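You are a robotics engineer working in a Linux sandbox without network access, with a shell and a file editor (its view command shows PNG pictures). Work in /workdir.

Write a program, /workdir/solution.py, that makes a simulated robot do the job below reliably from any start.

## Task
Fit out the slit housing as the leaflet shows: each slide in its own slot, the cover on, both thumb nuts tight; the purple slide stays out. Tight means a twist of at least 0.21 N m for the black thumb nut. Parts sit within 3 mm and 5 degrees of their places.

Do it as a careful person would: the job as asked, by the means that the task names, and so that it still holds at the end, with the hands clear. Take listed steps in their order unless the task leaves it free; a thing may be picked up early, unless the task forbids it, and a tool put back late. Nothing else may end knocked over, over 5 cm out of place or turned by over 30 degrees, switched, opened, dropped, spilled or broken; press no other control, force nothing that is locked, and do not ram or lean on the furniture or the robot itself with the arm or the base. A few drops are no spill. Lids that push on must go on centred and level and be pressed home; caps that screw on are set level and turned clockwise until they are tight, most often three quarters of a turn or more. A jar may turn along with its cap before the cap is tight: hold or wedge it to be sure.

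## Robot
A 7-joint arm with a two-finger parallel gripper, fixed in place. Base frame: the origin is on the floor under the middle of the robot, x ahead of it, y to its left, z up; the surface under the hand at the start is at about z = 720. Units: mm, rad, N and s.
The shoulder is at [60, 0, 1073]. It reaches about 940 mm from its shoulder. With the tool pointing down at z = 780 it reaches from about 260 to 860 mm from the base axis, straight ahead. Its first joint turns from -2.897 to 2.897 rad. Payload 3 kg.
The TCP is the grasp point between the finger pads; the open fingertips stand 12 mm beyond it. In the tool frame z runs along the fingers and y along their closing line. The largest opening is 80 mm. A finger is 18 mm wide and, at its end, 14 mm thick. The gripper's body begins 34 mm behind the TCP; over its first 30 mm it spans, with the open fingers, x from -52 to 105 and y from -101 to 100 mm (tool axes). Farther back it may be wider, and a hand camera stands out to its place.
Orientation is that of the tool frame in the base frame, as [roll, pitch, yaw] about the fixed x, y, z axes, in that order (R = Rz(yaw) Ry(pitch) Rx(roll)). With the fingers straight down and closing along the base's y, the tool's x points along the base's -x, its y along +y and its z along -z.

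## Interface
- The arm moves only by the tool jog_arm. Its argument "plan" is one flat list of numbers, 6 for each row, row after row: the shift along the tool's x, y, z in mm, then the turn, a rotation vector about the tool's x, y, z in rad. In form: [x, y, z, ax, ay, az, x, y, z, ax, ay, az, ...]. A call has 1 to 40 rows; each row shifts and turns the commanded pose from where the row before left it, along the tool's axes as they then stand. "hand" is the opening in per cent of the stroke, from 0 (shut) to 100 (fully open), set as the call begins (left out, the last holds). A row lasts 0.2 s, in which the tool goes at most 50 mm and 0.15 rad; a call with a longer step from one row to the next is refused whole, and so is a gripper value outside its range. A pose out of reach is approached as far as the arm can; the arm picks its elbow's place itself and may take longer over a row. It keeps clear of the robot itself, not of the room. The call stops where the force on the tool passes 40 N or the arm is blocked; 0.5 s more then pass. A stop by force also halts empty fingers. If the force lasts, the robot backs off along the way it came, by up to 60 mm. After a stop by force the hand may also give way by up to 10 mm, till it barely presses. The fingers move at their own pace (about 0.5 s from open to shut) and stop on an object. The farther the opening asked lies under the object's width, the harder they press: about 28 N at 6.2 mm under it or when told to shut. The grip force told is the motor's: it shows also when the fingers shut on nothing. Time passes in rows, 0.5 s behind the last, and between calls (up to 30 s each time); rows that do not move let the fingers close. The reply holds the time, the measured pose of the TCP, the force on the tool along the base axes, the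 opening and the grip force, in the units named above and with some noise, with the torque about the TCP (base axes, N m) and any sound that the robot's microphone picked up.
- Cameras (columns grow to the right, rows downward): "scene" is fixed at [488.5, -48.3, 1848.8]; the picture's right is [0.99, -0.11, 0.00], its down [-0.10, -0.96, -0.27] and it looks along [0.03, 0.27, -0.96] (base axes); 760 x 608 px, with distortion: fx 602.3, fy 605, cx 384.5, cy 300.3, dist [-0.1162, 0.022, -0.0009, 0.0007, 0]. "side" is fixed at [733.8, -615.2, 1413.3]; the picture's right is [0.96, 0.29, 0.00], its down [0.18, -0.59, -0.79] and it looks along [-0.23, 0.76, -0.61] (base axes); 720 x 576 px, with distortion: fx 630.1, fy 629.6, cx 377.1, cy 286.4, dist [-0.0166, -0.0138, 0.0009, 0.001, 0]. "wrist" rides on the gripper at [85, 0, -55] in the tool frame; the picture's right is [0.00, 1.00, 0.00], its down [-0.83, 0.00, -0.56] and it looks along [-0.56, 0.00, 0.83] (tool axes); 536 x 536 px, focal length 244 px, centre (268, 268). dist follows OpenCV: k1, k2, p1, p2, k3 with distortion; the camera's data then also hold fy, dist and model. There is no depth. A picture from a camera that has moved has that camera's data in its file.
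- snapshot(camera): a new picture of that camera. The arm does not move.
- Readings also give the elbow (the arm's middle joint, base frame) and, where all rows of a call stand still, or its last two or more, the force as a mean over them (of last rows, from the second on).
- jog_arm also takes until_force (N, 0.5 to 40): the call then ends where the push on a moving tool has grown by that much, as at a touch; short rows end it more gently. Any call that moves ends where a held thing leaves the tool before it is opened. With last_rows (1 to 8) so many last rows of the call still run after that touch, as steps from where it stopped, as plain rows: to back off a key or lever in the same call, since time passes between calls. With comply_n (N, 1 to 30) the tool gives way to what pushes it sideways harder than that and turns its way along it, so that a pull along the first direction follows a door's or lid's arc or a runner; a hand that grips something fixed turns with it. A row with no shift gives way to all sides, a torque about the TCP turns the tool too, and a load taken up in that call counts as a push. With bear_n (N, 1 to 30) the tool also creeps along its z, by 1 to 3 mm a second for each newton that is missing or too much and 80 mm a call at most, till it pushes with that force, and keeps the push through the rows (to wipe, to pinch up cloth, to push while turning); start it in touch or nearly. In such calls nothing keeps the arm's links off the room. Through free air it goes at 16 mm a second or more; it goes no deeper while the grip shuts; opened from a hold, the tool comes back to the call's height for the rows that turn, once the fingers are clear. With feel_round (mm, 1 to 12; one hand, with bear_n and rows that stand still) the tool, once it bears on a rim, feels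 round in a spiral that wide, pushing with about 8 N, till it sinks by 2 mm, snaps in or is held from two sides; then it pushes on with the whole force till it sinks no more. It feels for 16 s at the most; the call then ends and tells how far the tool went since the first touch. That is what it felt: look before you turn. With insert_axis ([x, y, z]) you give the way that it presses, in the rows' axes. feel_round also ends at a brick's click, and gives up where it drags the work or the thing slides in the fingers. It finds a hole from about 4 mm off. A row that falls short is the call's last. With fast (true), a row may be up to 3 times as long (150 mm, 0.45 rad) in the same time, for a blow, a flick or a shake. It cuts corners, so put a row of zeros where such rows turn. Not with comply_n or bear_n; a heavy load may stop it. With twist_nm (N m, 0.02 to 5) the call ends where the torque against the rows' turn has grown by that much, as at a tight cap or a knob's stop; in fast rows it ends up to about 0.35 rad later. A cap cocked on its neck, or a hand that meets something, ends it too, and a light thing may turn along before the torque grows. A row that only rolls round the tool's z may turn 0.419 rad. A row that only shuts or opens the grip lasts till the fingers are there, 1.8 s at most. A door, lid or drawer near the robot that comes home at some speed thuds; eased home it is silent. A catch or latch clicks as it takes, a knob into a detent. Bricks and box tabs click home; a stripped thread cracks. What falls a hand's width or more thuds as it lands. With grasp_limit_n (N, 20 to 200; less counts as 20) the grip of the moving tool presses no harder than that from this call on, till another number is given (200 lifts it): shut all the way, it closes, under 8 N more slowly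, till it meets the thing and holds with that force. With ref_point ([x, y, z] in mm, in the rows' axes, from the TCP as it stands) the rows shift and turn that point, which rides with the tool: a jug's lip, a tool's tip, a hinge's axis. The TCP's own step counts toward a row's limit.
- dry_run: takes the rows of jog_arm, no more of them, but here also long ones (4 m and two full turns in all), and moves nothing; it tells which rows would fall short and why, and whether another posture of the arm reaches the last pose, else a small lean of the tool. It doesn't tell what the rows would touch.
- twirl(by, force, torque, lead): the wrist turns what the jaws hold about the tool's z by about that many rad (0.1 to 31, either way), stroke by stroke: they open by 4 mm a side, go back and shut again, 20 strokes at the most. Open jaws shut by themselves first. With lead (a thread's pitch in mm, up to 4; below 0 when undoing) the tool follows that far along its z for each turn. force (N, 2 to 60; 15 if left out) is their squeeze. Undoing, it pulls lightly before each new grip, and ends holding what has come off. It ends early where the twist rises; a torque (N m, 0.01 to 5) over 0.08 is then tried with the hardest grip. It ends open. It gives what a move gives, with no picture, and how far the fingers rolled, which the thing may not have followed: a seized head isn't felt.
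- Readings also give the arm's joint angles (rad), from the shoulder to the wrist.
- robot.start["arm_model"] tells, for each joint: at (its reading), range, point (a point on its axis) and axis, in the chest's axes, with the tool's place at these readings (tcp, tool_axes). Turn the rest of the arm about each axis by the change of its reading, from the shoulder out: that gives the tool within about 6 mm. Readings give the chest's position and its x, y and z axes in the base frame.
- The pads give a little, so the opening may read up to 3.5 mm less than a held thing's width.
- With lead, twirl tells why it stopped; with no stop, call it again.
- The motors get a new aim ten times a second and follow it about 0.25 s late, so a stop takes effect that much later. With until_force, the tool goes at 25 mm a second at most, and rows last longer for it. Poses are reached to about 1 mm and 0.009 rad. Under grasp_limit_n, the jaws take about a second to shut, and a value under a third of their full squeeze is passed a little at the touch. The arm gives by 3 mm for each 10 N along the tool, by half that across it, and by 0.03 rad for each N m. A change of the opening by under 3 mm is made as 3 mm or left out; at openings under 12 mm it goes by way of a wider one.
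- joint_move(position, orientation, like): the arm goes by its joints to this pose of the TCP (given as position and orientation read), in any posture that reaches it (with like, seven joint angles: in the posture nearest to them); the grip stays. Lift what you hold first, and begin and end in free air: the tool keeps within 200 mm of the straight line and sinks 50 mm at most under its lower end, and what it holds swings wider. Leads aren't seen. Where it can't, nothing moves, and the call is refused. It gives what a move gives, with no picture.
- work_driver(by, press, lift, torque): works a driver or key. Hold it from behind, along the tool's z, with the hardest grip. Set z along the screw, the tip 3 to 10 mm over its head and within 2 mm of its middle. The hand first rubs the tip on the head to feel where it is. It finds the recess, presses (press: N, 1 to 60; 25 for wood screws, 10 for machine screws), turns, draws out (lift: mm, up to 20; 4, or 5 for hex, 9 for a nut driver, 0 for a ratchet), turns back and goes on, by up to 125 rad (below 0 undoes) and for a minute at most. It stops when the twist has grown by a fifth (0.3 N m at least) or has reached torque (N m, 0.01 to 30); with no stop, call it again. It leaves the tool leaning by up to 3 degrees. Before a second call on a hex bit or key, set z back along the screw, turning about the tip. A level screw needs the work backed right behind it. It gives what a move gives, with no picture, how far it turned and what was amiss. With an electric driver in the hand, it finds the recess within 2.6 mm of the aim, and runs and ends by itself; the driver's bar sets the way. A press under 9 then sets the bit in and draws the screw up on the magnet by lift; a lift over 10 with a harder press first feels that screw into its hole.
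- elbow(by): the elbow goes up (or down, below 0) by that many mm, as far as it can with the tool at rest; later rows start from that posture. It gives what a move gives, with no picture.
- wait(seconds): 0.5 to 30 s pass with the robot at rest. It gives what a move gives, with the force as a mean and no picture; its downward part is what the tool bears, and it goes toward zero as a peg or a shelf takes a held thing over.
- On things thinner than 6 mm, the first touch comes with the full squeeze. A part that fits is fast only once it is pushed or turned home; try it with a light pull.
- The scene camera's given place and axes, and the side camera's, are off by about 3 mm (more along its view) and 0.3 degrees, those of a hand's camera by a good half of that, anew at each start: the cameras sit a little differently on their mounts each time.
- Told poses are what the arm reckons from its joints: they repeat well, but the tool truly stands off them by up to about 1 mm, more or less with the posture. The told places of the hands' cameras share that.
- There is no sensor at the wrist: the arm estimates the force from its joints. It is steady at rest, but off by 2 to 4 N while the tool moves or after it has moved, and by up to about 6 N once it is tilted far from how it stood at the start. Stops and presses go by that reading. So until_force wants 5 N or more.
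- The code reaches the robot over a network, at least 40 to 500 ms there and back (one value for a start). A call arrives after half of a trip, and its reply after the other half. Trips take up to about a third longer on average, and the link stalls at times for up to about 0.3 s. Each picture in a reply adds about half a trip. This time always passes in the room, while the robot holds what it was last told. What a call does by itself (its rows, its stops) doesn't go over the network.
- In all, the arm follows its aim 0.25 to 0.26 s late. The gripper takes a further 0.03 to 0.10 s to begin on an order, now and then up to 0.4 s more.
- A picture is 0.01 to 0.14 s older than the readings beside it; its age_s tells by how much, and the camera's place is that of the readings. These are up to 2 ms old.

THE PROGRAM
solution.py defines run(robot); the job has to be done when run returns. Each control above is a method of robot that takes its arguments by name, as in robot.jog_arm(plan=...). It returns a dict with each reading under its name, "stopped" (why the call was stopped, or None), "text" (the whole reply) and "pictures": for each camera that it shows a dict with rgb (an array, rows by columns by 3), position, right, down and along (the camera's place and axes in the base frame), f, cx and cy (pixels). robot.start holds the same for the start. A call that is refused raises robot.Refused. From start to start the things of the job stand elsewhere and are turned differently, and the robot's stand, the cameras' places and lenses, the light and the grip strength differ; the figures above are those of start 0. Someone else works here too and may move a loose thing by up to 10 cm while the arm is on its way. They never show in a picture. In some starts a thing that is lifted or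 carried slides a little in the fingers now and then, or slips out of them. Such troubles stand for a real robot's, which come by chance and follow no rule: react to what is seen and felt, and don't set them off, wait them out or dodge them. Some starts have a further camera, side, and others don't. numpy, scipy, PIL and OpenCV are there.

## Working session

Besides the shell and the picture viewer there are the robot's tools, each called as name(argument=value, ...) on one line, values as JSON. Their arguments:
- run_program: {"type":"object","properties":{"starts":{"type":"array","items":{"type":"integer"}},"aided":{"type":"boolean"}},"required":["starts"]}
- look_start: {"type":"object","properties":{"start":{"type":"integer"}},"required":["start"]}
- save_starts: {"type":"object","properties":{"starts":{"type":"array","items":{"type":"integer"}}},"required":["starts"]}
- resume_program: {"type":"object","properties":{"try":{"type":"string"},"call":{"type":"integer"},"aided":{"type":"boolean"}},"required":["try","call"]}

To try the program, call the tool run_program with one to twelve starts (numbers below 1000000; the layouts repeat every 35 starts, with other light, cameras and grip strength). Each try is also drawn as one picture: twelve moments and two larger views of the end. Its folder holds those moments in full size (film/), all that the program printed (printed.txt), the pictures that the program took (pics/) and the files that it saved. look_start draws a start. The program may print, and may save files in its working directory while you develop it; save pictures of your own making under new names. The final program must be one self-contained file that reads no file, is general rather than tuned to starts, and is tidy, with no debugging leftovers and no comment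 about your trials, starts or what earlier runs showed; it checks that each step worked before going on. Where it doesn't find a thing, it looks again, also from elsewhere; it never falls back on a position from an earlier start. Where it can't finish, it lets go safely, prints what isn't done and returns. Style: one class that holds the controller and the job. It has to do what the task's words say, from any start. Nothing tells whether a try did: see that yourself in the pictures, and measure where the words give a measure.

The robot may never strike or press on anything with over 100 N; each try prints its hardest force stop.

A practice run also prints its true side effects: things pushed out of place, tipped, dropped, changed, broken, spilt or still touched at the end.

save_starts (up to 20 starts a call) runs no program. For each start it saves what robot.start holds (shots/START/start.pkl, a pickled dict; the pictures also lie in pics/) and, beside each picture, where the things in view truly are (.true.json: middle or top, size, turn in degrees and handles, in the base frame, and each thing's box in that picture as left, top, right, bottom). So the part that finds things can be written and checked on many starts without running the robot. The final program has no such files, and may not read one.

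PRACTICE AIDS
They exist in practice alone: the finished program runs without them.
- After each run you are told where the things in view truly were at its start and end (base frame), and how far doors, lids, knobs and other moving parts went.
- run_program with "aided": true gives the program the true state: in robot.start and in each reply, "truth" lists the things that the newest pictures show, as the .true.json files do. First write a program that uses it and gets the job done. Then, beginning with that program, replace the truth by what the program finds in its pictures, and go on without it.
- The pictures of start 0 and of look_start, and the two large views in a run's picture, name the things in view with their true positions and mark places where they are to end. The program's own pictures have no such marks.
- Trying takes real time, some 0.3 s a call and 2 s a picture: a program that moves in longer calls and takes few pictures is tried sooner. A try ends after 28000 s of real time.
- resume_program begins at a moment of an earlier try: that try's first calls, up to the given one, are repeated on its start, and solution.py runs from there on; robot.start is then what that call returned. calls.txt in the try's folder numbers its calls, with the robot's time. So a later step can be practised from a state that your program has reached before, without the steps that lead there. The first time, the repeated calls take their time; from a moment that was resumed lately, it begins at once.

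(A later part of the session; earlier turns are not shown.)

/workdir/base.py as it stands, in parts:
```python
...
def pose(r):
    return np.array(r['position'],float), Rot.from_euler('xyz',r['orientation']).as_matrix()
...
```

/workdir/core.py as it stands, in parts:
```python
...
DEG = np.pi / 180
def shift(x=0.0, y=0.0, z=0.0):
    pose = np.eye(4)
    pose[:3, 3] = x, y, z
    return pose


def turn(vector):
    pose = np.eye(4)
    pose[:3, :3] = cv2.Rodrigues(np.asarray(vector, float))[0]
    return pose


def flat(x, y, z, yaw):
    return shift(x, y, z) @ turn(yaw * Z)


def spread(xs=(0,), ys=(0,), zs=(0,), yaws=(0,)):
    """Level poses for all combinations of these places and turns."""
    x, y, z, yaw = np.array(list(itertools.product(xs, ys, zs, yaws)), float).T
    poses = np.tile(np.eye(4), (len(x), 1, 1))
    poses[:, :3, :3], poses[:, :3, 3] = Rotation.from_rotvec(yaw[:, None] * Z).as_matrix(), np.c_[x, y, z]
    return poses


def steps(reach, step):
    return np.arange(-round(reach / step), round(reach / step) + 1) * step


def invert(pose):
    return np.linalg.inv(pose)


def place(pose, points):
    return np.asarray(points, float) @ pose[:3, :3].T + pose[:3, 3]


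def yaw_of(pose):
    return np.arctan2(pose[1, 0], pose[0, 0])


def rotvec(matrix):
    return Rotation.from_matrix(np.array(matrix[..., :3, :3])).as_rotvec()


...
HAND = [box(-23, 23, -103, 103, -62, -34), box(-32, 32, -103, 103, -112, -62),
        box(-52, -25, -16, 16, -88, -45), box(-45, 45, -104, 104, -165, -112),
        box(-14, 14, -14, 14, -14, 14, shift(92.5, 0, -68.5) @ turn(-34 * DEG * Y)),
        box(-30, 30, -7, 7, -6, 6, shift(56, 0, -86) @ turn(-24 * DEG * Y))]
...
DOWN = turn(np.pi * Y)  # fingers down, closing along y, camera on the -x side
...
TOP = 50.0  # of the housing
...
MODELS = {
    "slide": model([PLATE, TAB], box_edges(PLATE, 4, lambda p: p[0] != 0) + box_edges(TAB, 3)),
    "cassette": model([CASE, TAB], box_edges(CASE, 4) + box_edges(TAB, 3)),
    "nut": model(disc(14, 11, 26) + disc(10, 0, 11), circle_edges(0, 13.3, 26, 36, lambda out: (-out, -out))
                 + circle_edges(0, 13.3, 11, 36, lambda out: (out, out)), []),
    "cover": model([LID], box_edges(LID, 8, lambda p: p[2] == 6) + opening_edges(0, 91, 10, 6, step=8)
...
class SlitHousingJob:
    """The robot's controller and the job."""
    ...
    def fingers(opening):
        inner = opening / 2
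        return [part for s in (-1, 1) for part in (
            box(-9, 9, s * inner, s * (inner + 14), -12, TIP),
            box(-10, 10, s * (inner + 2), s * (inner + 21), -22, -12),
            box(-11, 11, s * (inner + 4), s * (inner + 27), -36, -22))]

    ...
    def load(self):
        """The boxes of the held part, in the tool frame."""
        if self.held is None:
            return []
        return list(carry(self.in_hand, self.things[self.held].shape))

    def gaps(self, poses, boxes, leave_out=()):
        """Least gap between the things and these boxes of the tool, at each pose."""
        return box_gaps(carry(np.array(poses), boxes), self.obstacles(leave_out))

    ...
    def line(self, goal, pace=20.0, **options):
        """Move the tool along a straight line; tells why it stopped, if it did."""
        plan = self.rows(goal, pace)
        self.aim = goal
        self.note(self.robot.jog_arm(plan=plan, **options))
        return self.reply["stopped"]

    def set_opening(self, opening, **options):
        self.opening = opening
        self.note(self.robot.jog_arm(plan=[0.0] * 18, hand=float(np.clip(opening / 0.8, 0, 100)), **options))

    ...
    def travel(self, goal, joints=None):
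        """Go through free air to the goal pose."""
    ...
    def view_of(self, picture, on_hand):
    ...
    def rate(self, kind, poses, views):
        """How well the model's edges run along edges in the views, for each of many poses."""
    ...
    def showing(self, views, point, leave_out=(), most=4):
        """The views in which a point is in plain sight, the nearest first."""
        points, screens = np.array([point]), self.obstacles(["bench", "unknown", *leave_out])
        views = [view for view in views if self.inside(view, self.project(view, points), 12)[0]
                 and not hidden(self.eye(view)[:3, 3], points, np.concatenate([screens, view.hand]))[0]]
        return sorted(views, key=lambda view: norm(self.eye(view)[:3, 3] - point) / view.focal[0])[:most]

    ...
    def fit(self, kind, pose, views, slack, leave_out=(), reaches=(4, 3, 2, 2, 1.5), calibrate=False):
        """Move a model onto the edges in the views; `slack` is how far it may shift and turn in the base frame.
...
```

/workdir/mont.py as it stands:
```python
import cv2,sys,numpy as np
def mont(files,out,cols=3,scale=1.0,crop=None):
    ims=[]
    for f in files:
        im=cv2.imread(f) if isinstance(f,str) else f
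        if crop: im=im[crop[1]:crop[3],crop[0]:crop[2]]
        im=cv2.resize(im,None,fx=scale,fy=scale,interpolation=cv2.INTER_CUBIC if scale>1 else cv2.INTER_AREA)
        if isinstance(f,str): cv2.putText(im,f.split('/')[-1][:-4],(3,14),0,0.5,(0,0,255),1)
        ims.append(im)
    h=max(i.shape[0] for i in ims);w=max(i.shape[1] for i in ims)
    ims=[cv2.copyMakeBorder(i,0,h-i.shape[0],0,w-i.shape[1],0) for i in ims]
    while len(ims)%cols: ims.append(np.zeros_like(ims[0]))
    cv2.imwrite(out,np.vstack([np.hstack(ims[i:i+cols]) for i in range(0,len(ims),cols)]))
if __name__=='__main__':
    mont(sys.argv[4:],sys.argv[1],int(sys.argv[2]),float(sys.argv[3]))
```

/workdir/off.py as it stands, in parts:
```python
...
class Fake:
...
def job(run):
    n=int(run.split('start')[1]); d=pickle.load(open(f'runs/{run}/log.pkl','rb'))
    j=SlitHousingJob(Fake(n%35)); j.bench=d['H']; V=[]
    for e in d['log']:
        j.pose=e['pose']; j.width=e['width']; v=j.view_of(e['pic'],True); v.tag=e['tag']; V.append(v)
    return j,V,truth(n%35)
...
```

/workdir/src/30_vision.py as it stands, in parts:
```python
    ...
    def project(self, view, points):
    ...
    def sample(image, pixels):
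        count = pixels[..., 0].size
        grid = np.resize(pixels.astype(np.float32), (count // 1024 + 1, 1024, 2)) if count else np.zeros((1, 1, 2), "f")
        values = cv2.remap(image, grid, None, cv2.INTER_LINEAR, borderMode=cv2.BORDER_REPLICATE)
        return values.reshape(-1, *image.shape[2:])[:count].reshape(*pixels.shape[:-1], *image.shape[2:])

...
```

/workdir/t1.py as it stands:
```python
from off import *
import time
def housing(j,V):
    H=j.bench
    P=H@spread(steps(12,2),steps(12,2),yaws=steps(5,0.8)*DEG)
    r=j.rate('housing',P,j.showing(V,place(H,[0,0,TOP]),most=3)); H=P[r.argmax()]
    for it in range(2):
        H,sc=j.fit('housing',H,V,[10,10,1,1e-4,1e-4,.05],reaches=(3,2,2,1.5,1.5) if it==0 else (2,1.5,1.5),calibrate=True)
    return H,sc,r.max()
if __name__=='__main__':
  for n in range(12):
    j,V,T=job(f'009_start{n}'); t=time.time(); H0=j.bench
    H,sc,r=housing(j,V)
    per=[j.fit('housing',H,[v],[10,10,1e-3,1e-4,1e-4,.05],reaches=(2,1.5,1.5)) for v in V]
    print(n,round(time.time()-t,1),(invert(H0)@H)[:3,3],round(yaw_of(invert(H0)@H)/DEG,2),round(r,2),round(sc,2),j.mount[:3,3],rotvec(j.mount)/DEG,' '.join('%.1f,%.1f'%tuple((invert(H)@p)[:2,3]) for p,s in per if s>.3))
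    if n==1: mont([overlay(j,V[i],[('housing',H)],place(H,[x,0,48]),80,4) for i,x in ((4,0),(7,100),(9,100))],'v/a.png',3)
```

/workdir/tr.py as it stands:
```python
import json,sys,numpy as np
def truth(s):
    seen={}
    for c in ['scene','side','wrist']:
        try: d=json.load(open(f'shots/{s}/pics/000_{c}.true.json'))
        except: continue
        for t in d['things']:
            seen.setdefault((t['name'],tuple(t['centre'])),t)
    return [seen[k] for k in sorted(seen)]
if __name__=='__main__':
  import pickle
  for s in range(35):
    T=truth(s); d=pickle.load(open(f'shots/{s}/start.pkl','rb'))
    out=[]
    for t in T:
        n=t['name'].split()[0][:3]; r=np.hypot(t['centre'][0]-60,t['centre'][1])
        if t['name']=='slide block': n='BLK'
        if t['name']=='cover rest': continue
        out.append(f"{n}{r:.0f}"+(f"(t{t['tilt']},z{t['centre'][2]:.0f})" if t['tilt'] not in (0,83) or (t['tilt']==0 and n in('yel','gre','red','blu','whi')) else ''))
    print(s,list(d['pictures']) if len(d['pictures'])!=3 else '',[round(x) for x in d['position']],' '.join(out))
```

View /workdir/v/a.png

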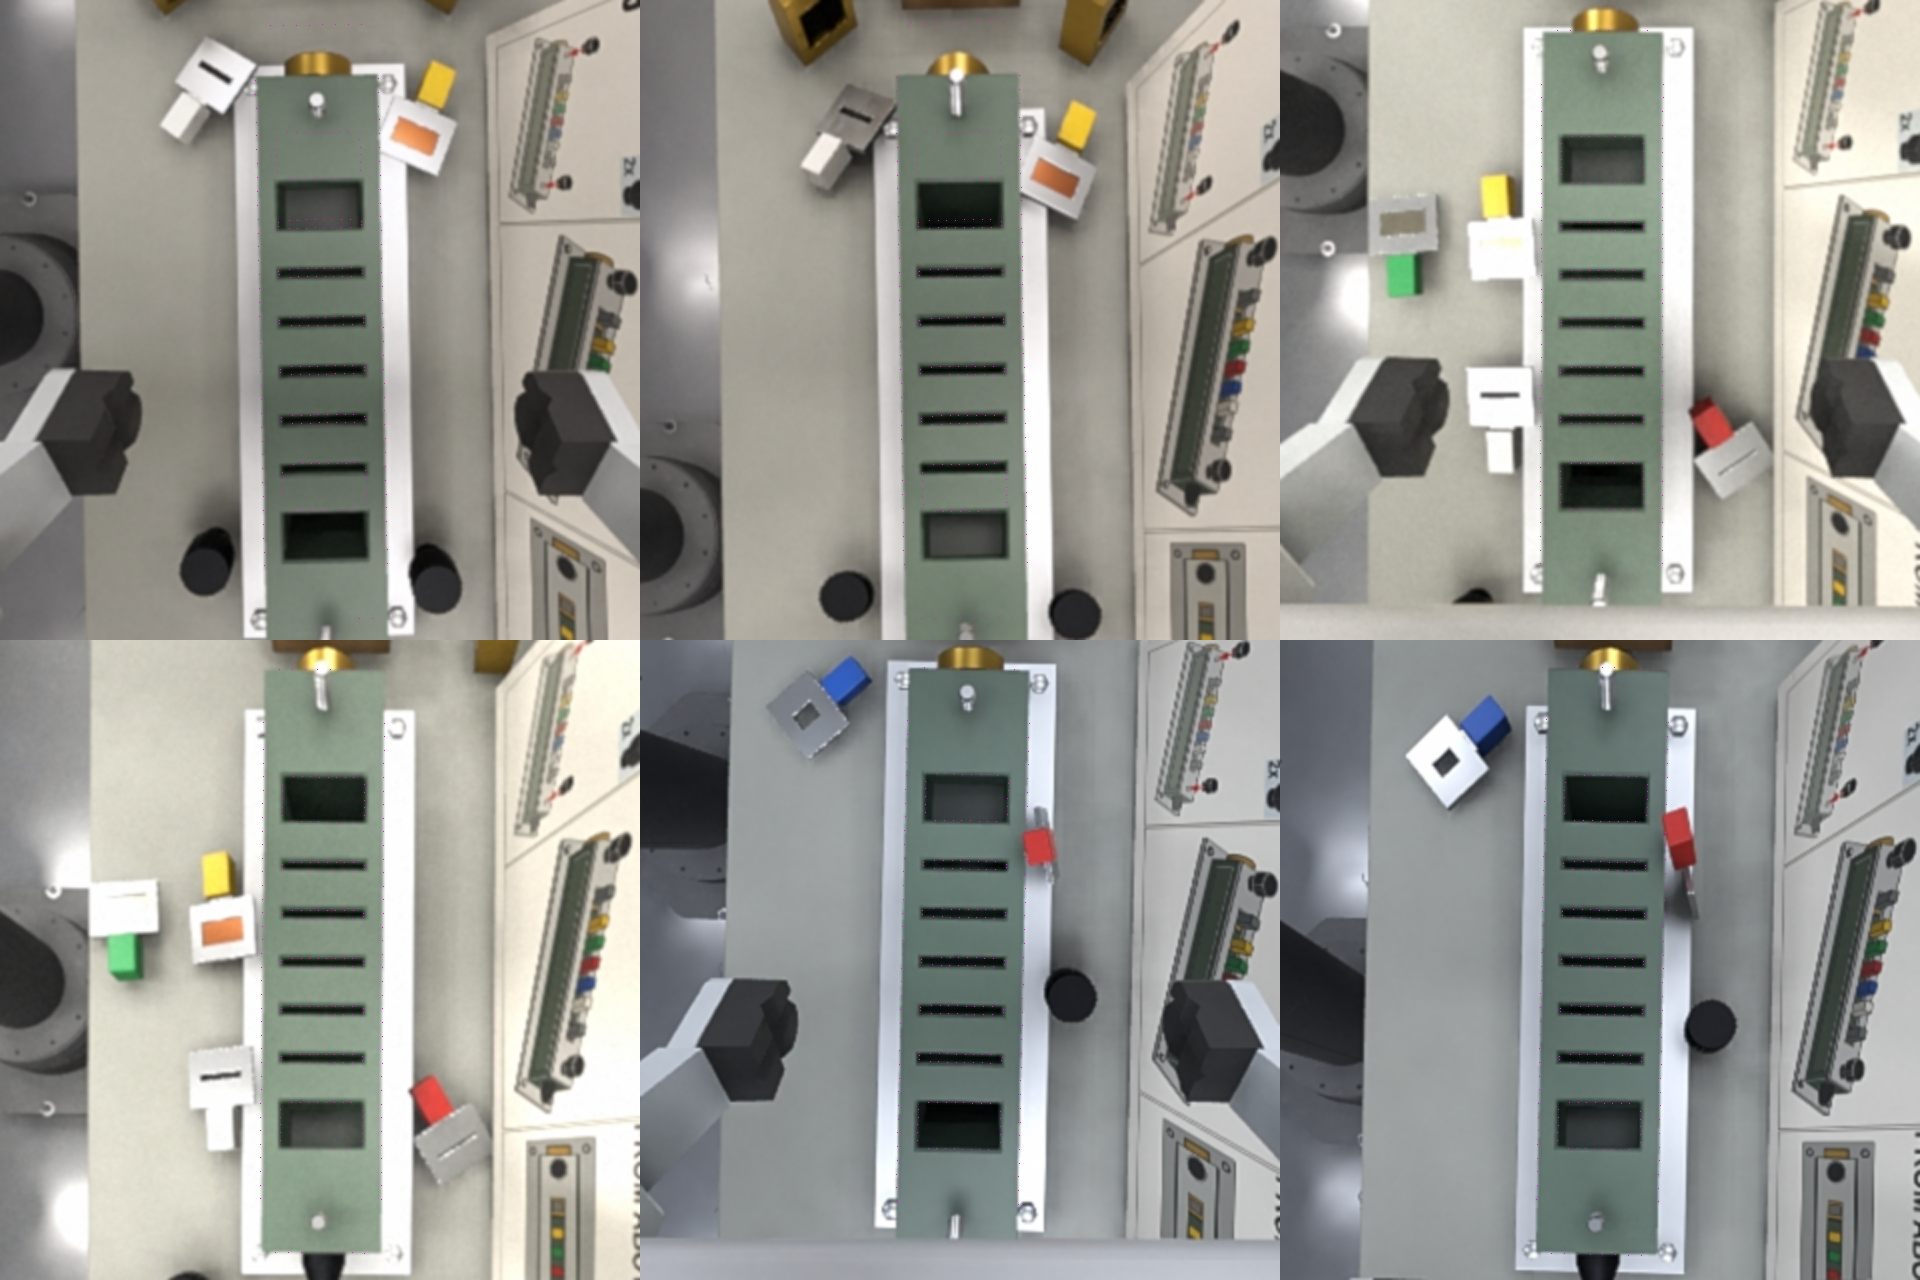

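```bash
cd /workdir; sed -i 's/steps(12,2),steps(12,2),yaws=steps(5,0.8)/steps(36,3),steps(21,3),yaws=steps(5,1)/' t1.py; python3 t1.py | cut -c1-110
cat > dev_common.py <<'E'

import pickle
np.set_printoptions(precision=2,suppress=True,linewidth=170)
NS=SimpleNamespace
def tpose(t):
    R=turn(t['yaw']*DEG*Z)@turn(t['tilt']*DEG*Y); return shift(*t['centre'])@R@shift(0,0,-t['size'][2]/2)
def setup(robot,n):
    j=SlitHousingJob(robot); d=pickle.load(open(f'/workdir/runs/009_start{n}/log.pkl','rb')); j.bench=H=d['H']; V=[]
    p,w=j.pose,j.width
    for e in d['log']:
        j.pose=e['pose']; j.width=e['width']; V.append(j.view_of(e['pic'],True))
    j.pose,j.width=p,w
    P=H@spread(steps(36,3),steps(21,3),yaws=steps(5,1)*DEG)
    r=j.rate('housing',P,j.showing(V,place(H,[0,0,TOP]),most=3)); H=P[r.argmax()]
    for it in range(2):
        H,sc=j.fit('housing',H,V,[10,10,1,1e-4,1e-4,.05],reaches=(3,2,2,1.5,1.5),calibrate=True)
    j.bench=H
    for k,p in (('housing',H),('bench',H),('leaflet',H@shift(30,90,0))): j.things[k]=NS(pose=p,shape=MODELS[k].shape)
    return j,H,V
def tr(reply,name):
    return [t for t in reply['truth'] if name in t['name']]
def say(j,tag):
    r=j.reply; print(tag,(invert(j.bench)@j.pose)[:3,3],'F',r['ft_force'],'w',r['width'],r['gripper_force'],r['stopped'],[l for l in r['text'].split('\n') if 'sound' in l or 'hear' in l])
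E
cat > dev1.py <<'E'
def run(robot):
    j,H,V=setup(robot,9)
    for t in robot.start['truth']: print(t['name'],(invert(H)@tpose(t))[:3,3],t['yaw']-yaw_of(H)/DEG,t['tilt'])
E
cat core.py dev_common.py dev1.py > solution.py; python3 - <<'E'
from t1 import *
for n in (9,5,6,10):
    j,V,T=job(f'009_start{n}'); H,sc,r=housing(j,V)
    print(n,[(t['name'].split()[0],np.round(place(invert(H),t['centre'])).tolist(),round(t['yaw']-yaw_of(H)/DEG),t['tilt']) for t in T])
E
```

```text
0 1.2 [ 1.06 -4.32  0.46] 0.95 0.49 0.83 [ 0.28 -2.44 -1.69] [0.02 0.1  0.06] 0.2,0.3 0.0,-0.2 -0.0,-0.1 0.9,-
1 0.9 [ 7.05 -0.37 -0.24] -0.94 0.59 0.83 [ 0.38 -0.   -0.69] [ 0.09  0.24 -0.18] 0.4,0.0 0.0,-0.1 -0.1,-0.0 0
2 0.9 [-1.63  0.65 -0.5 ] 0.95 0.67 0.81 [-0.6  -1.64 -1.18] [-0.13  0.12  0.07] 0.0,-0.0 -0.0,-0.1 0.2,-0.1 1
3 1.0 [ 3.64 -0.3   0.19] -0.98 0.61 0.77 [-0.72 -1.42 -0.55] [0.11 0.04 0.04] 0.1,-0.2 0.2,-0.0 -0.0,-0.2 0.6
4 1.0 [17.15  4.75 -0.22] 1.02 0.53 0.83 [ 1.35 -0.87  1.71] [ 0.09  0.22 -0.03] 0.0,-0.3 0.3,0.1 -0.2,-0.1 0.
5 1.2 [3.82 6.67 0.72] -0.02 0.59 0.84 [ 0.92 -0.87 -0.58] [ 0.    0.1  -0.09] 0.2,-0.2 0.1,-0.0 -0.1,-0.1 0.8
6 1.1 [-1.21  0.21  0.13] 0.97 0.66 0.83 [-0.4  -0.44 -0.29] [ 0.06 -0.03 -0.03] 0.1,0.3 0.1,-0.3 -0.0,0.0 0.4
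7 0.9 [-0.51  4.98  0.72] 1.0 0.59 0.84 [ 1.17  1.14 -0.25] [-0.12  0.13  0.09] 0.2,0.1 0.2,0.0 -0.2,-0.1 -0.0
8 1.1 [-3.53 -2.57 -1.24] -0.04 0.45 0.59 [-0.99  2.13 -1.05] [ 0.25  0.04 -0.07] 0.4,0.6 -0.0,-0.0 -0.1,0.1 -
9 0.9 [ 7.47  3.92 -0.17] -0.98 0.7 0.76 [0.4  0.1  0.59] [-0.06  0.19  0.19] 0.1,-0.1 0.3,-0.1 -0.2,-0.1 0.8,
10 1.0 [8.18 8.97 0.74] -0.94 0.61 0.81 [-1.08 -0.44  1.84] [-0.2  -0.07 -0.04] 0.1,0.2 -0.1,-0.1 0.2,-0.1 0.8
11 0.9 [-0.03  6.09  0.39] 1.94 0.5 0.77 [ 1.3  -1.66  2.73] [ 0.13 -0.09  0.33] -0.4,0.0 0.5,-0.1 0.4,0.0 0.0
9 [('black', [224.0, -60.0, 13.0], 138, 0), ('black', [446.0, 23.0, 13.0], 22, 0), ('blue', [-192.0, -75.0, 5.0], 189, 83), ('brass', [-462.0, 52.0, 29.0], 34, 0), ('brass', [-272.0, 79.0, 29.0], -15, 0), ('green', [-49.0, -68.0, 8.0], 90, 94), ('purple', [-321.0, 0.0, 39.0], 0, 0), ('red', [-446.0, -82.0, 5.0], 163, 83), ('slide', [-306.0, 0.0, 16.0], 0, 0), ('slotted', [320.0, 38.0, 17.0], 99, 0), ('white', [-253.0, 196.0, 5.0], 111, 83), ('yellow', [48.0, -130.0, 5.0], -128, 83)]
5 [('black', [-3.0, -102.0, 12.0], -84, 0), ('black', [49.0, -76.0, 12.0], 119, 0), ('blue', [-230.0, 98.0, 4.0], 116, 83), ('brass', [-462.0, -76.0, 28.0], 99, 0), ('brass', [-345.0, 245.0, 28.0], 70, 0), ('green', [-445.0, 108.0, 4.0], 10, 83), ('red', [-409.0, -93.0, 4.0], 56, 83), ('slotted', [339.0, 76.0, 16.0], 102, 0), ('white', [-173.0, -79.0, 4.0], -11, 83), ('yellow', [-317.0, 151.0, 4.0], 143, 83)]
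6 [('black', [-16.0, -60.0, 13.0], 187, 0), ('black', [471.0, 17.0, 13.0], 26, 0), ('blue', [-445.0, -82.0, 5.0], 8, 83), ('brass', [-272.0, -85.0, 29.0], 109, 0), ('brass', [-265.0, 82.0, 29.0], 13, 0), ('green', [-282.0, 160.0, 5.0], 201, 83), ('purple', [-321.0, -0.0, 39.0], 0, 0), ('red', [-179.0, 40.0, 7.0], 0, 90), ('slide', [-305.0, 0.0, 16.0], 0, 0), ('slotted', [313.0, 112.0, 17.0], 89, 0), ('white', [-185.0, -95.0, 5.0], -63, 83), ('yellow', [-348.0, -82.0, 5.0], -66, 83)]
10 [('black', [-115.0, -80.0, 12.0], -103, 0), ('black', [-50.0, -62.0, 12.0], -22, 0), ('blue', [-461.0, 25.0, 4.0], -43, 83), ('brass', [-433.0, -76.0, 28.0], 93, 0), ('brass', [-234.0, -107.0, 28.0], 38, 0), ('green', [-240.0, 227.0, 4.0], 47, 83), ('purple', [-321.0, -0.0, 38.0], 0, 0), ('red', [-310.0, 104.0, 4.0], -94, 83), ('slotted', [382.0, 39.0, 16.0], 76, 0), ('white', [-183.0, 43.0, 7.0], 29, 91), ('yellow', [-414.0, 116.0, 4.0], -14, 83)]
```

```bash
cd /workdir; cat >> dev_common.py <<'E'
def addparts(j,reply):
    for t in reply['truth']:
        n=t['name']; kind='slide' if n.endswith('slide') else 'cassette' if 'cassette' in n else 'nut' if 'nut' in n else 'cover' if n=='slotted cover' else 'block' if n=='slide block' else None
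        if kind is None: continue
        name=n.split()[0] if kind=='slide' else kind
        if kind in('cassette','nut'): name+=' 2' if name+' 1' in j.things else ' 1'
        j.things[name]=NS(kind=kind,pose=tpose(t),shape=MODELS[kind].shape)
        if kind=='cover': j.things['rest']=NS(kind='rest',pose=tpose(t)@shift(0,0,-14),shape=MODELS['rest'].shape)
LOG=[]
def shot(j,tag,side=False):
    s=j.robot.snapshot(camera='wrist'); v=j.view_of(s['pictures']['wrist'],True); v.truth=s.get('truth')
    LOG.append(dict(tag=tag,pose=j.pose,width=j.width,pic=s['pictures']['wrist'],truth=s.get('truth'),H=j.bench,mount=j.mount)); pickle.dump(dict(H=j.bench,log=LOG),open('log.pkl','wb'))
    if side: j.robot.snapshot(camera='side')
    return v
E
cat > dev1.py <<'E'
def run(robot):
    j,H,V=setup(robot,9); addparts(j,robot.start)
    print(list(j.things),list(robot.start['pictures']))
    j.set_opening(28)
    for name,slot in (('blue',-48),):
        P=j.things[name].pose
        # slide x points down when lying with truth convention
        G=shift(-9.5,0,46)@turn(np.pi*Z)@turn(33*DEG*Y)@DOWN
        for G in (shift(-9.5,0,46)@turn(33*DEG*Y)@DOWN,):
            T=P@G; print(T[:3,:3],T[2,3]-720,j.gaps([T],HAND,[name]),j.gaps([T],j.fingers(28),[name]))
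        j.travel(shift(0,0,50)@T)
        v=shot(j,'pre')
        P2,sc=j.fit('slide',P,[v],[5,5,.01,1e-4,1e-4,.1],[name]); print('fit',sc,(invert(P)@P2)[:3,3],rotvec(invert(P)@P2)/DEG)
        T=P2@G
        j.line(shift(0,0,15)@T); j.line(T,5); say(j,'down'); print((invert(T)@j.pose)[:3,3]); shot(j,'down')
        j.set_opening(0); say(j,'shut'); shot(j,'shut')
        j.held=name; j.in_hand=invert(j.pose)@P2
        j.line(shift(0,0,60)@j.aim,10); say(j,'lift'); v=shot(j,'lift')
        P3,sc=j.fit('slide',j.pose@j.in_hand,[v],[2,2,2,.1,.1,.1],[name]); d=invert(j.pose@j.in_hand)@P3; print('inhand',sc,d[:3,3],rotvec(d)/DEG)
        j.in_hand=invert(j.pose)@P3
        best=[]
        for yaw in (0,np.pi):
            S=H@flat(slot,0,TOP,yaw); T=S@shift(0,0,8)@invert(j.in_hand)
            best.append((place(invert(H),T[:3,3]+T[:3,0]*50)[0],S,T))
        _,S,T=max(best,key=lambda b:b[0])
        j.travel(shift(0,0,30)@T); j.line(T,10); say(j,'over'); v=shot(j,'over')
        P3,sc=j.fit('slide',j.pose@j.in_hand,[v],[2,2,2,.1,.1,.1],[name]); H2,s2=j.fit('housing',H,[v],[2,2,1,.005,.005,.02],['housing'])
        print('slide in H',sc,s2,(invert(H)@P3)[:3,3],(invert(H2)@P3)[:3,3],rotvec(invert(S)@P3)/DEG,(invert(H)@H2)[:3,3])
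        j.line(shift(0,0,-20)@j.aim,2,until_force=6); say(j,'in'); v=shot(j,'in')
        print((invert(H)@j.pose@j.in_hand)[:3,3],j.gaps([j.pose],HAND))
        j.set_opening(28); say(j,'open'); j.held=None;v=shot(j,'open'); print(tr({'truth':v.truth},name))
        j.line(shift(0,0,60)@j.aim); v=shot(j,'up'); print(tr({'truth':v.truth},name))
E
cat core.py dev_common.py dev1.py > solution.py
```

```text
(no output)
```

run_program(starts=[9], aided=true)

```text
start 9: the program crashed; ended at 3 s after 1 calls; force stops 0; side effects: none; picture: runs/010_start9/film.png
truly, at the start (base frame, mm): yellow attenuator slide middle [384.0, 132.0, 725.0], turned -173.0 degrees; green nickel filter slide middle [359.0, 244.0, 728.0], turned 45.0 degrees; red divergence slit slide middle [69.0, 515.0, 725.0], turned 118.0 degrees; blue beam mask slide middle [253.0, 340.0, 725.0], turned 144.0 degrees; white scatter slit slide middle [402.0, 575.0, 725.0], turned 66.0 degrees; brass foil cassette middle [152.0, 621.0, 749.0], turned -11.0 degrees; brass foil cassette middle [306.0, 506.0, 749.0], turned -60.0 degrees; slotted cover middle [695.0, 58.0, 737.0], turned 54.0 degrees; black thumb nut middle [774.0, -41.0, 733.0], turned -23.0 degrees; black thumb nut middle [558.0, 57.0, 733.0], turned 93.0 degrees; purple pinhole slide middle [215.0, 485.0, 759.0], turned -45.0 degrees; slide block middle [226.0, 474.0, 736.0], turned -45.0 degrees
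truly, at the end (base frame, mm): yellow attenuator slide middle [384.0, 132.0, 725.0], turned -173.0 degrees; green nickel filter slide middle [359.0, 244.0, 728.0], turned 45.0 degrees; red divergence slit slide middle [69.0, 515.0, 725.0], turned 118.0 degrees; blue beam mask slide middle [253.0, 340.0, 725.0], turned 144.0 degrees; white scatter slit slide middle [402.0, 575.0, 725.0], turned 66.0 degrees; brass foil cassette middle [152.0, 621.0, 749.0], turned -11.0 degrees; brass foil cassette middle [306.0, 506.0, 749.0], turned -60.0 degrees; slotted cover middle [695.0, 58.0, 737.0], turned 54.0 degrees; black thumb nut middle [774.0, -41.0, 733.0], turned -23.0 degrees; black thumb nut middle [558.0, 57.0, 733.0], turned 93.0 degrees; purple pinhole slide middle [215.0, 485.0, 759.0], turned -45.0 degrees; slide block middle [226.0, 474.0, 736.0], turned -45.0 degrees
['housing', 'bench', 'leaflet', 'yellow', 'green', 'red', 'blue', 'white', 'cassette 1', 'cassette 2', 'cover', 'rest', 'nut 1', 'nut 2', 'purple', 'block'] ['scene', 'wrist', 'side']
[[-0.35 -0.59  0.73]
 [ 0.26 -0.81 -0.53]
 [ 0.9   0.    0.44]] 16.44003260677755 [-67.96] [-9.06]
Traceback (most recent call last):
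  File "solution.py", line 624, in run
    j.travel(shift(0,0,50)@T)
    ~~~~~~~~^^^^^^^^^^^^^^^^^
  File "solution.py", line 415, in travel
    raise RuntimeError("there is no free way for the arm")
RuntimeError: there is no free way for the arm
```

```bash
cd /workdir; sed -i 's/for G in (shift(-9.5,0,46)@turn(33/for G in (shift(-9.5,0,46)@turn(-33/' dev1.py; cat core.py dev_common.py dev1.py > solution.py
```

```text
(no output)
```

run_program(starts=[9], aided=true)

```text
start 9: the program ran to its end; ended at 33 s after 24 calls; force stops 0; side effects: none; picture: runs/011_start9/film.png
truly, at the start (base frame, mm): yellow attenuator slide middle [384.0, 132.0, 725.0], turned -173.0 degrees; green nickel filter slide middle [359.0, 244.0, 728.0], turned 45.0 degrees; red divergence slit slide middle [69.0, 515.0, 725.0], turned 118.0 degrees; blue beam mask slide middle [253.0, 340.0, 725.0], turned 144.0 degrees; white scatter slit slide middle [402.0, 575.0, 725.0], turned 66.0 degrees; brass foil cassette middle [152.0, 621.0, 749.0], turned -11.0 degrees; brass foil cassette middle [306.0, 506.0, 749.0], turned -60.0 degrees; slotted cover middle [695.0, 58.0, 737.0], turned 54.0 degrees; black thumb nut middle [774.0, -41.0, 733.0], turned -23.0 degrees; black thumb nut middle [558.0, 57.0, 733.0], turned 93.0 degrees; purple pinhole slide middle [215.0, 485.0, 759.0], turned -45.0 degrees; slide block middle [226.0, 474.0, 736.0], turned -45.0 degrees
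truly, at the end (base frame, mm): yellow attenuator slide middle [384.0, 132.0, 725.0], turned -173.0 degrees; green nickel filter slide middle [359.0, 244.0, 728.0], turned 45.0 degrees; red divergence slit slide middle [69.0, 515.0, 725.0], turned 118.0 degrees; blue beam mask slide middle [408.0, 293.0, 766.0], turned 135.0 degrees; white scatter slit slide middle [402.0, 575.0, 725.0], turned 66.0 degrees; brass foil cassette middle [152.0, 621.0, 749.0], turned -11.0 degrees; brass foil cassette middle [306.0, 506.0, 749.0], turned -60.0 degrees; slotted cover middle [695.0, 58.0, 737.0], turned 54.0 degrees; black thumb nut middle [774.0, -41.0, 733.0], turned -23.0 degrees; black thumb nut middle [558.0, 57.0, 733.0], turned 93.0 degrees; leaflet middle [600.0, 374.0, 853.0], turned -45.0 degrees; slide block middle [226.0, 474.0, 736.0], turned -45.0 degrees; purple pinhole slide middle [215.0, 486.0, 760.0], turned -45.0 degrees; cover rest middle [695.0, 58.0, 727.0], turned -36.0 degrees
['housing', 'bench', 'leaflet', 'yellow', 'green', 'red', 'blue', 'white', 'cassette 1', 'cassette 2', 'cover', 'rest', 'nut 1', 'nut 2', 'purple', 'block'] ['scene', 'wrist', 'side']
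[[ 0.52 -0.59  0.62]
 [-0.38 -0.81 -0.45]
 [ 0.77  0.   -0.64]] 16.44003260677755 [-11.73] [2.]
fit 0.7215000962630802 [-0.11 -0.25 -0.86] [-0.38 -0.    0.05]
down [-206.61  -77.04   20.27] F [2.5, -3.2, 13.4] w 28.1 0.0 None []
[ 2.58 -0.73 -2.63]
shut [-206.68  -77.11   20.27] F [2.9, -3.5, 12.6] w 15.1 38.8 None []
lift [-205.55  -77.68   76.87] F [1.9, -0.4, -2.5] w 15.1 39.2 None []
inhand 0.7485739918866141 [ 0.7  -0.63  0.02] [-0.21 -0.29 -1.4 ]
over [-34.69   0.48 104.87] F [0.4, 0.6, 1.0] w 15.1 38.9 None []
slide in H 0.7418732352202269 0.4867490151363355 [-49.29  -0.01  57.76] [-47.84  -0.6   58.13] [ 0.62 -0.9  -0.3 ] [-1.48  0.72 -0.39]
in [-35.26   0.2   85.07] F [0.2, 0.6, 0.1] w 15.1 38.6 None []
[-48.69  -0.32  38.11] [23.17]
open [-34.41   0.91  85.37] F [1.6, 0.5, 0.5] w 28.1 0.1 None []
[{'name': 'blue beam mask slide', 'centre': [408.0, 293.0, 766.0], 'size': [12.0, 40.0, 59.0], 'yaw': 135.0, 'tilt': 0, 'foot_top_z': [736.0, 795.0]}]
[{'name': 'blue beam mask slide', 'centre': [408.0, 293.0, 766.0], 'size': [12.0, 40.0, 59.0], 'yaw': 135.0, 'tilt': 0, 'foot_top_z': [736.0, 795.0]}]
```

```bash
cd /workdir; ls runs/011_start9/pics; cat runs/011_start9/calls.txt | cut -c1-120; python3 mont.py v/a.png 4 0.9 runs/011_start9/pics/*wrist.png
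```

```text
000_scene.json
000_scene.png
000_side.json
000_side.png
000_wrist.json
000_wrist.png
006_wrist.json
006_wrist.png
010_wrist.json
010_wrist.png
012_wrist.json
012_wrist.png
014_wrist.json
014_wrist.png
022_wrist.json
022_wrist.png
024_wrist.json
024_wrist.png
027_wrist.json
027_wrist.png
029_wrist.json
029_wrist.png
1 3.1 s jog_arm
2 4.9 s joint_move
3 6.6 s joint_move
4 8.5 s joint_move
5 8.9 s snapshot
6 10.3 s jog_arm
7 11.8 s jog_arm
8 12.1 s snapshot
9 13.9 s jog_arm
10 14.2 s snapshot
11 16.4 s jog_arm
12 16.7 s snapshot
13 18.8 s joint_move
14 20.6 s joint_move
15 22.2 s joint_move
16 24.0 s joint_move
17 25.4 s jog_arm
18 25.7 s snapshot
19 28.8 s jog_arm
20 29.1 s snapshot
21 30.8 s jog_arm
22 31.1 s snapshot
23 32.7 s jog_arm
24 33.0 s snapshot
```

View /workdir/v/a.png

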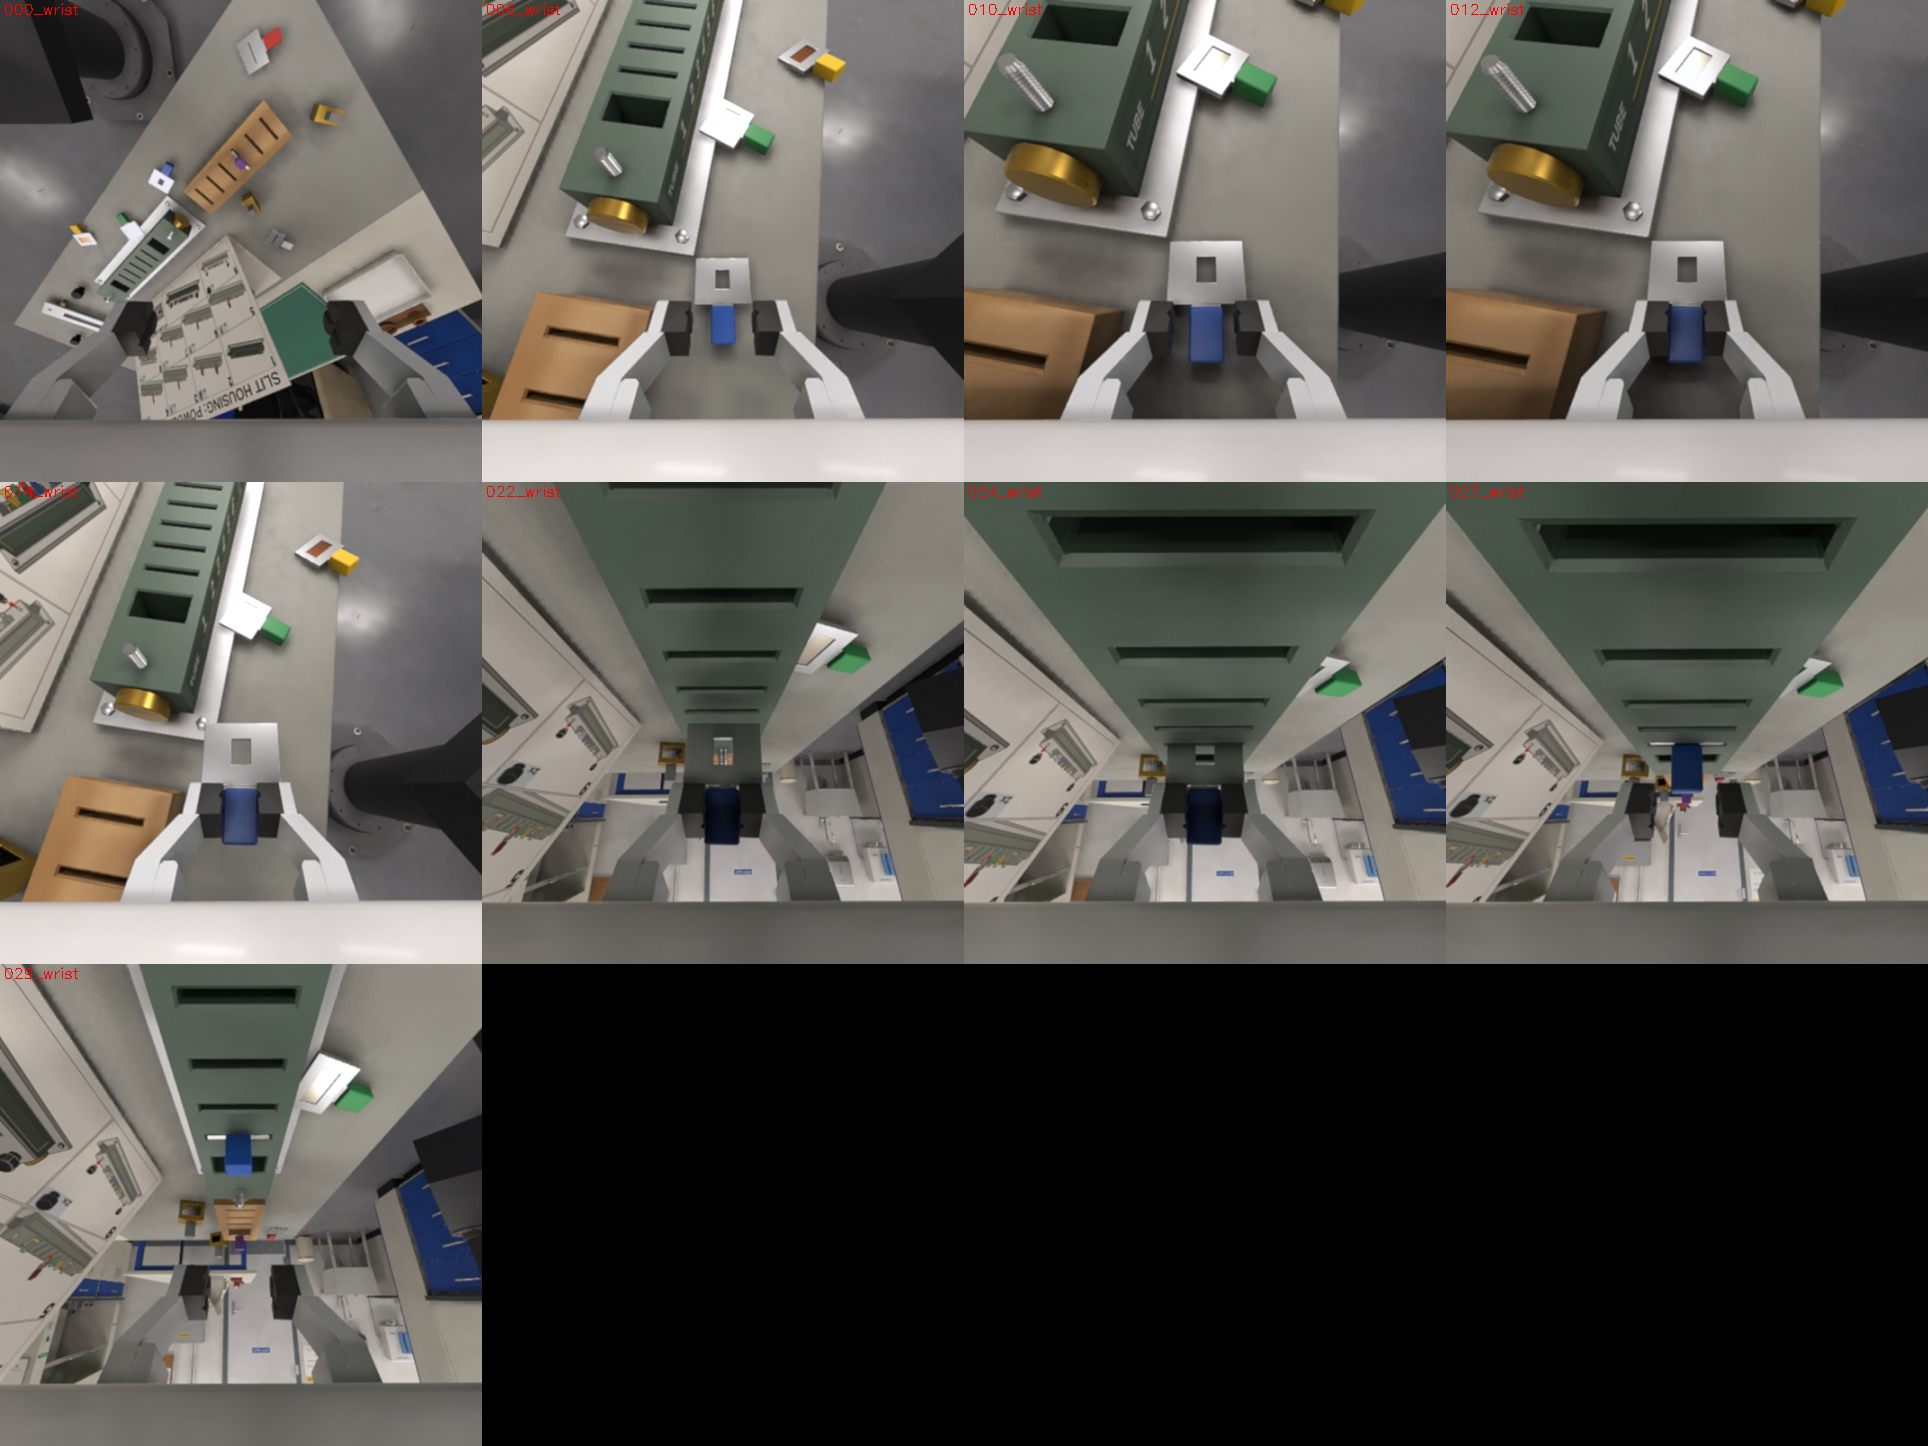

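```bash
cd /workdir; cat >> off.py <<'E'
def relog(run):
    n=int(run.split('start')[1]); d=pickle.load(open(f'runs/{run}/log.pkl','rb'))
    j=SlitHousingJob(Fake(n%35)); j.bench=d['H']; V=[]
    for e in d['log']:
        j.pose=e['pose']; j.width=e['width']; j.mount=e['mount']; v=j.view_of(e['pic'],True); v.tag=e['tag']; v.truth=e['truth']; V.append(v)
    return j,V
def ortho(j,v,F,xr,yr,res,grid=5,gain=1):
    xs=np.arange(xr[0],xr[1],res); ys=np.arange(yr[1],yr[0],-res)
    P=place(F,np.stack([*np.meshgrid(xs,ys),np.zeros((len(ys),len(xs)))],-1))
    im=np.clip(j.sample(v.image,j.project(v,P))*gain,0,255).astype(np.uint8)[...,::-1].copy()
    if grid:
        for x in np.arange(np.ceil(xr[0]/grid)*grid,xr[1],grid):
            u=int(round((x-xr[0])/res)); im[::6,min(u,im.shape[1]-1)]=(0,255,255); cv2.putText(im,'%g'%x,(u,10),0,.35,(0,255,255))
        for y in np.arange(np.ceil(yr[0]/grid)*grid,yr[1],grid):
            u=int(round((yr[1]-y)/res)); im[min(u,im.shape[0]-1),::6]=(0,255,255); cv2.putText(im,'%g'%y,(0,u),0,.35,(0,255,255))
    return im
E
cat > t2.py <<'E'
from off import *
j,V=relog('011_start9'); H=j.bench
mont([ortho(j,V[5],H@shift(48,0,z),(-32,12),(-32,32),0.08,2,2.0) for z in (50,48)]+[ortho(j,V[7],H@shift(48,0,50),(-32,12),(-32,32),0.08,2,2.0)],'v/a.png',3)
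E
python3 t2.py
```

```text
(no output)
```

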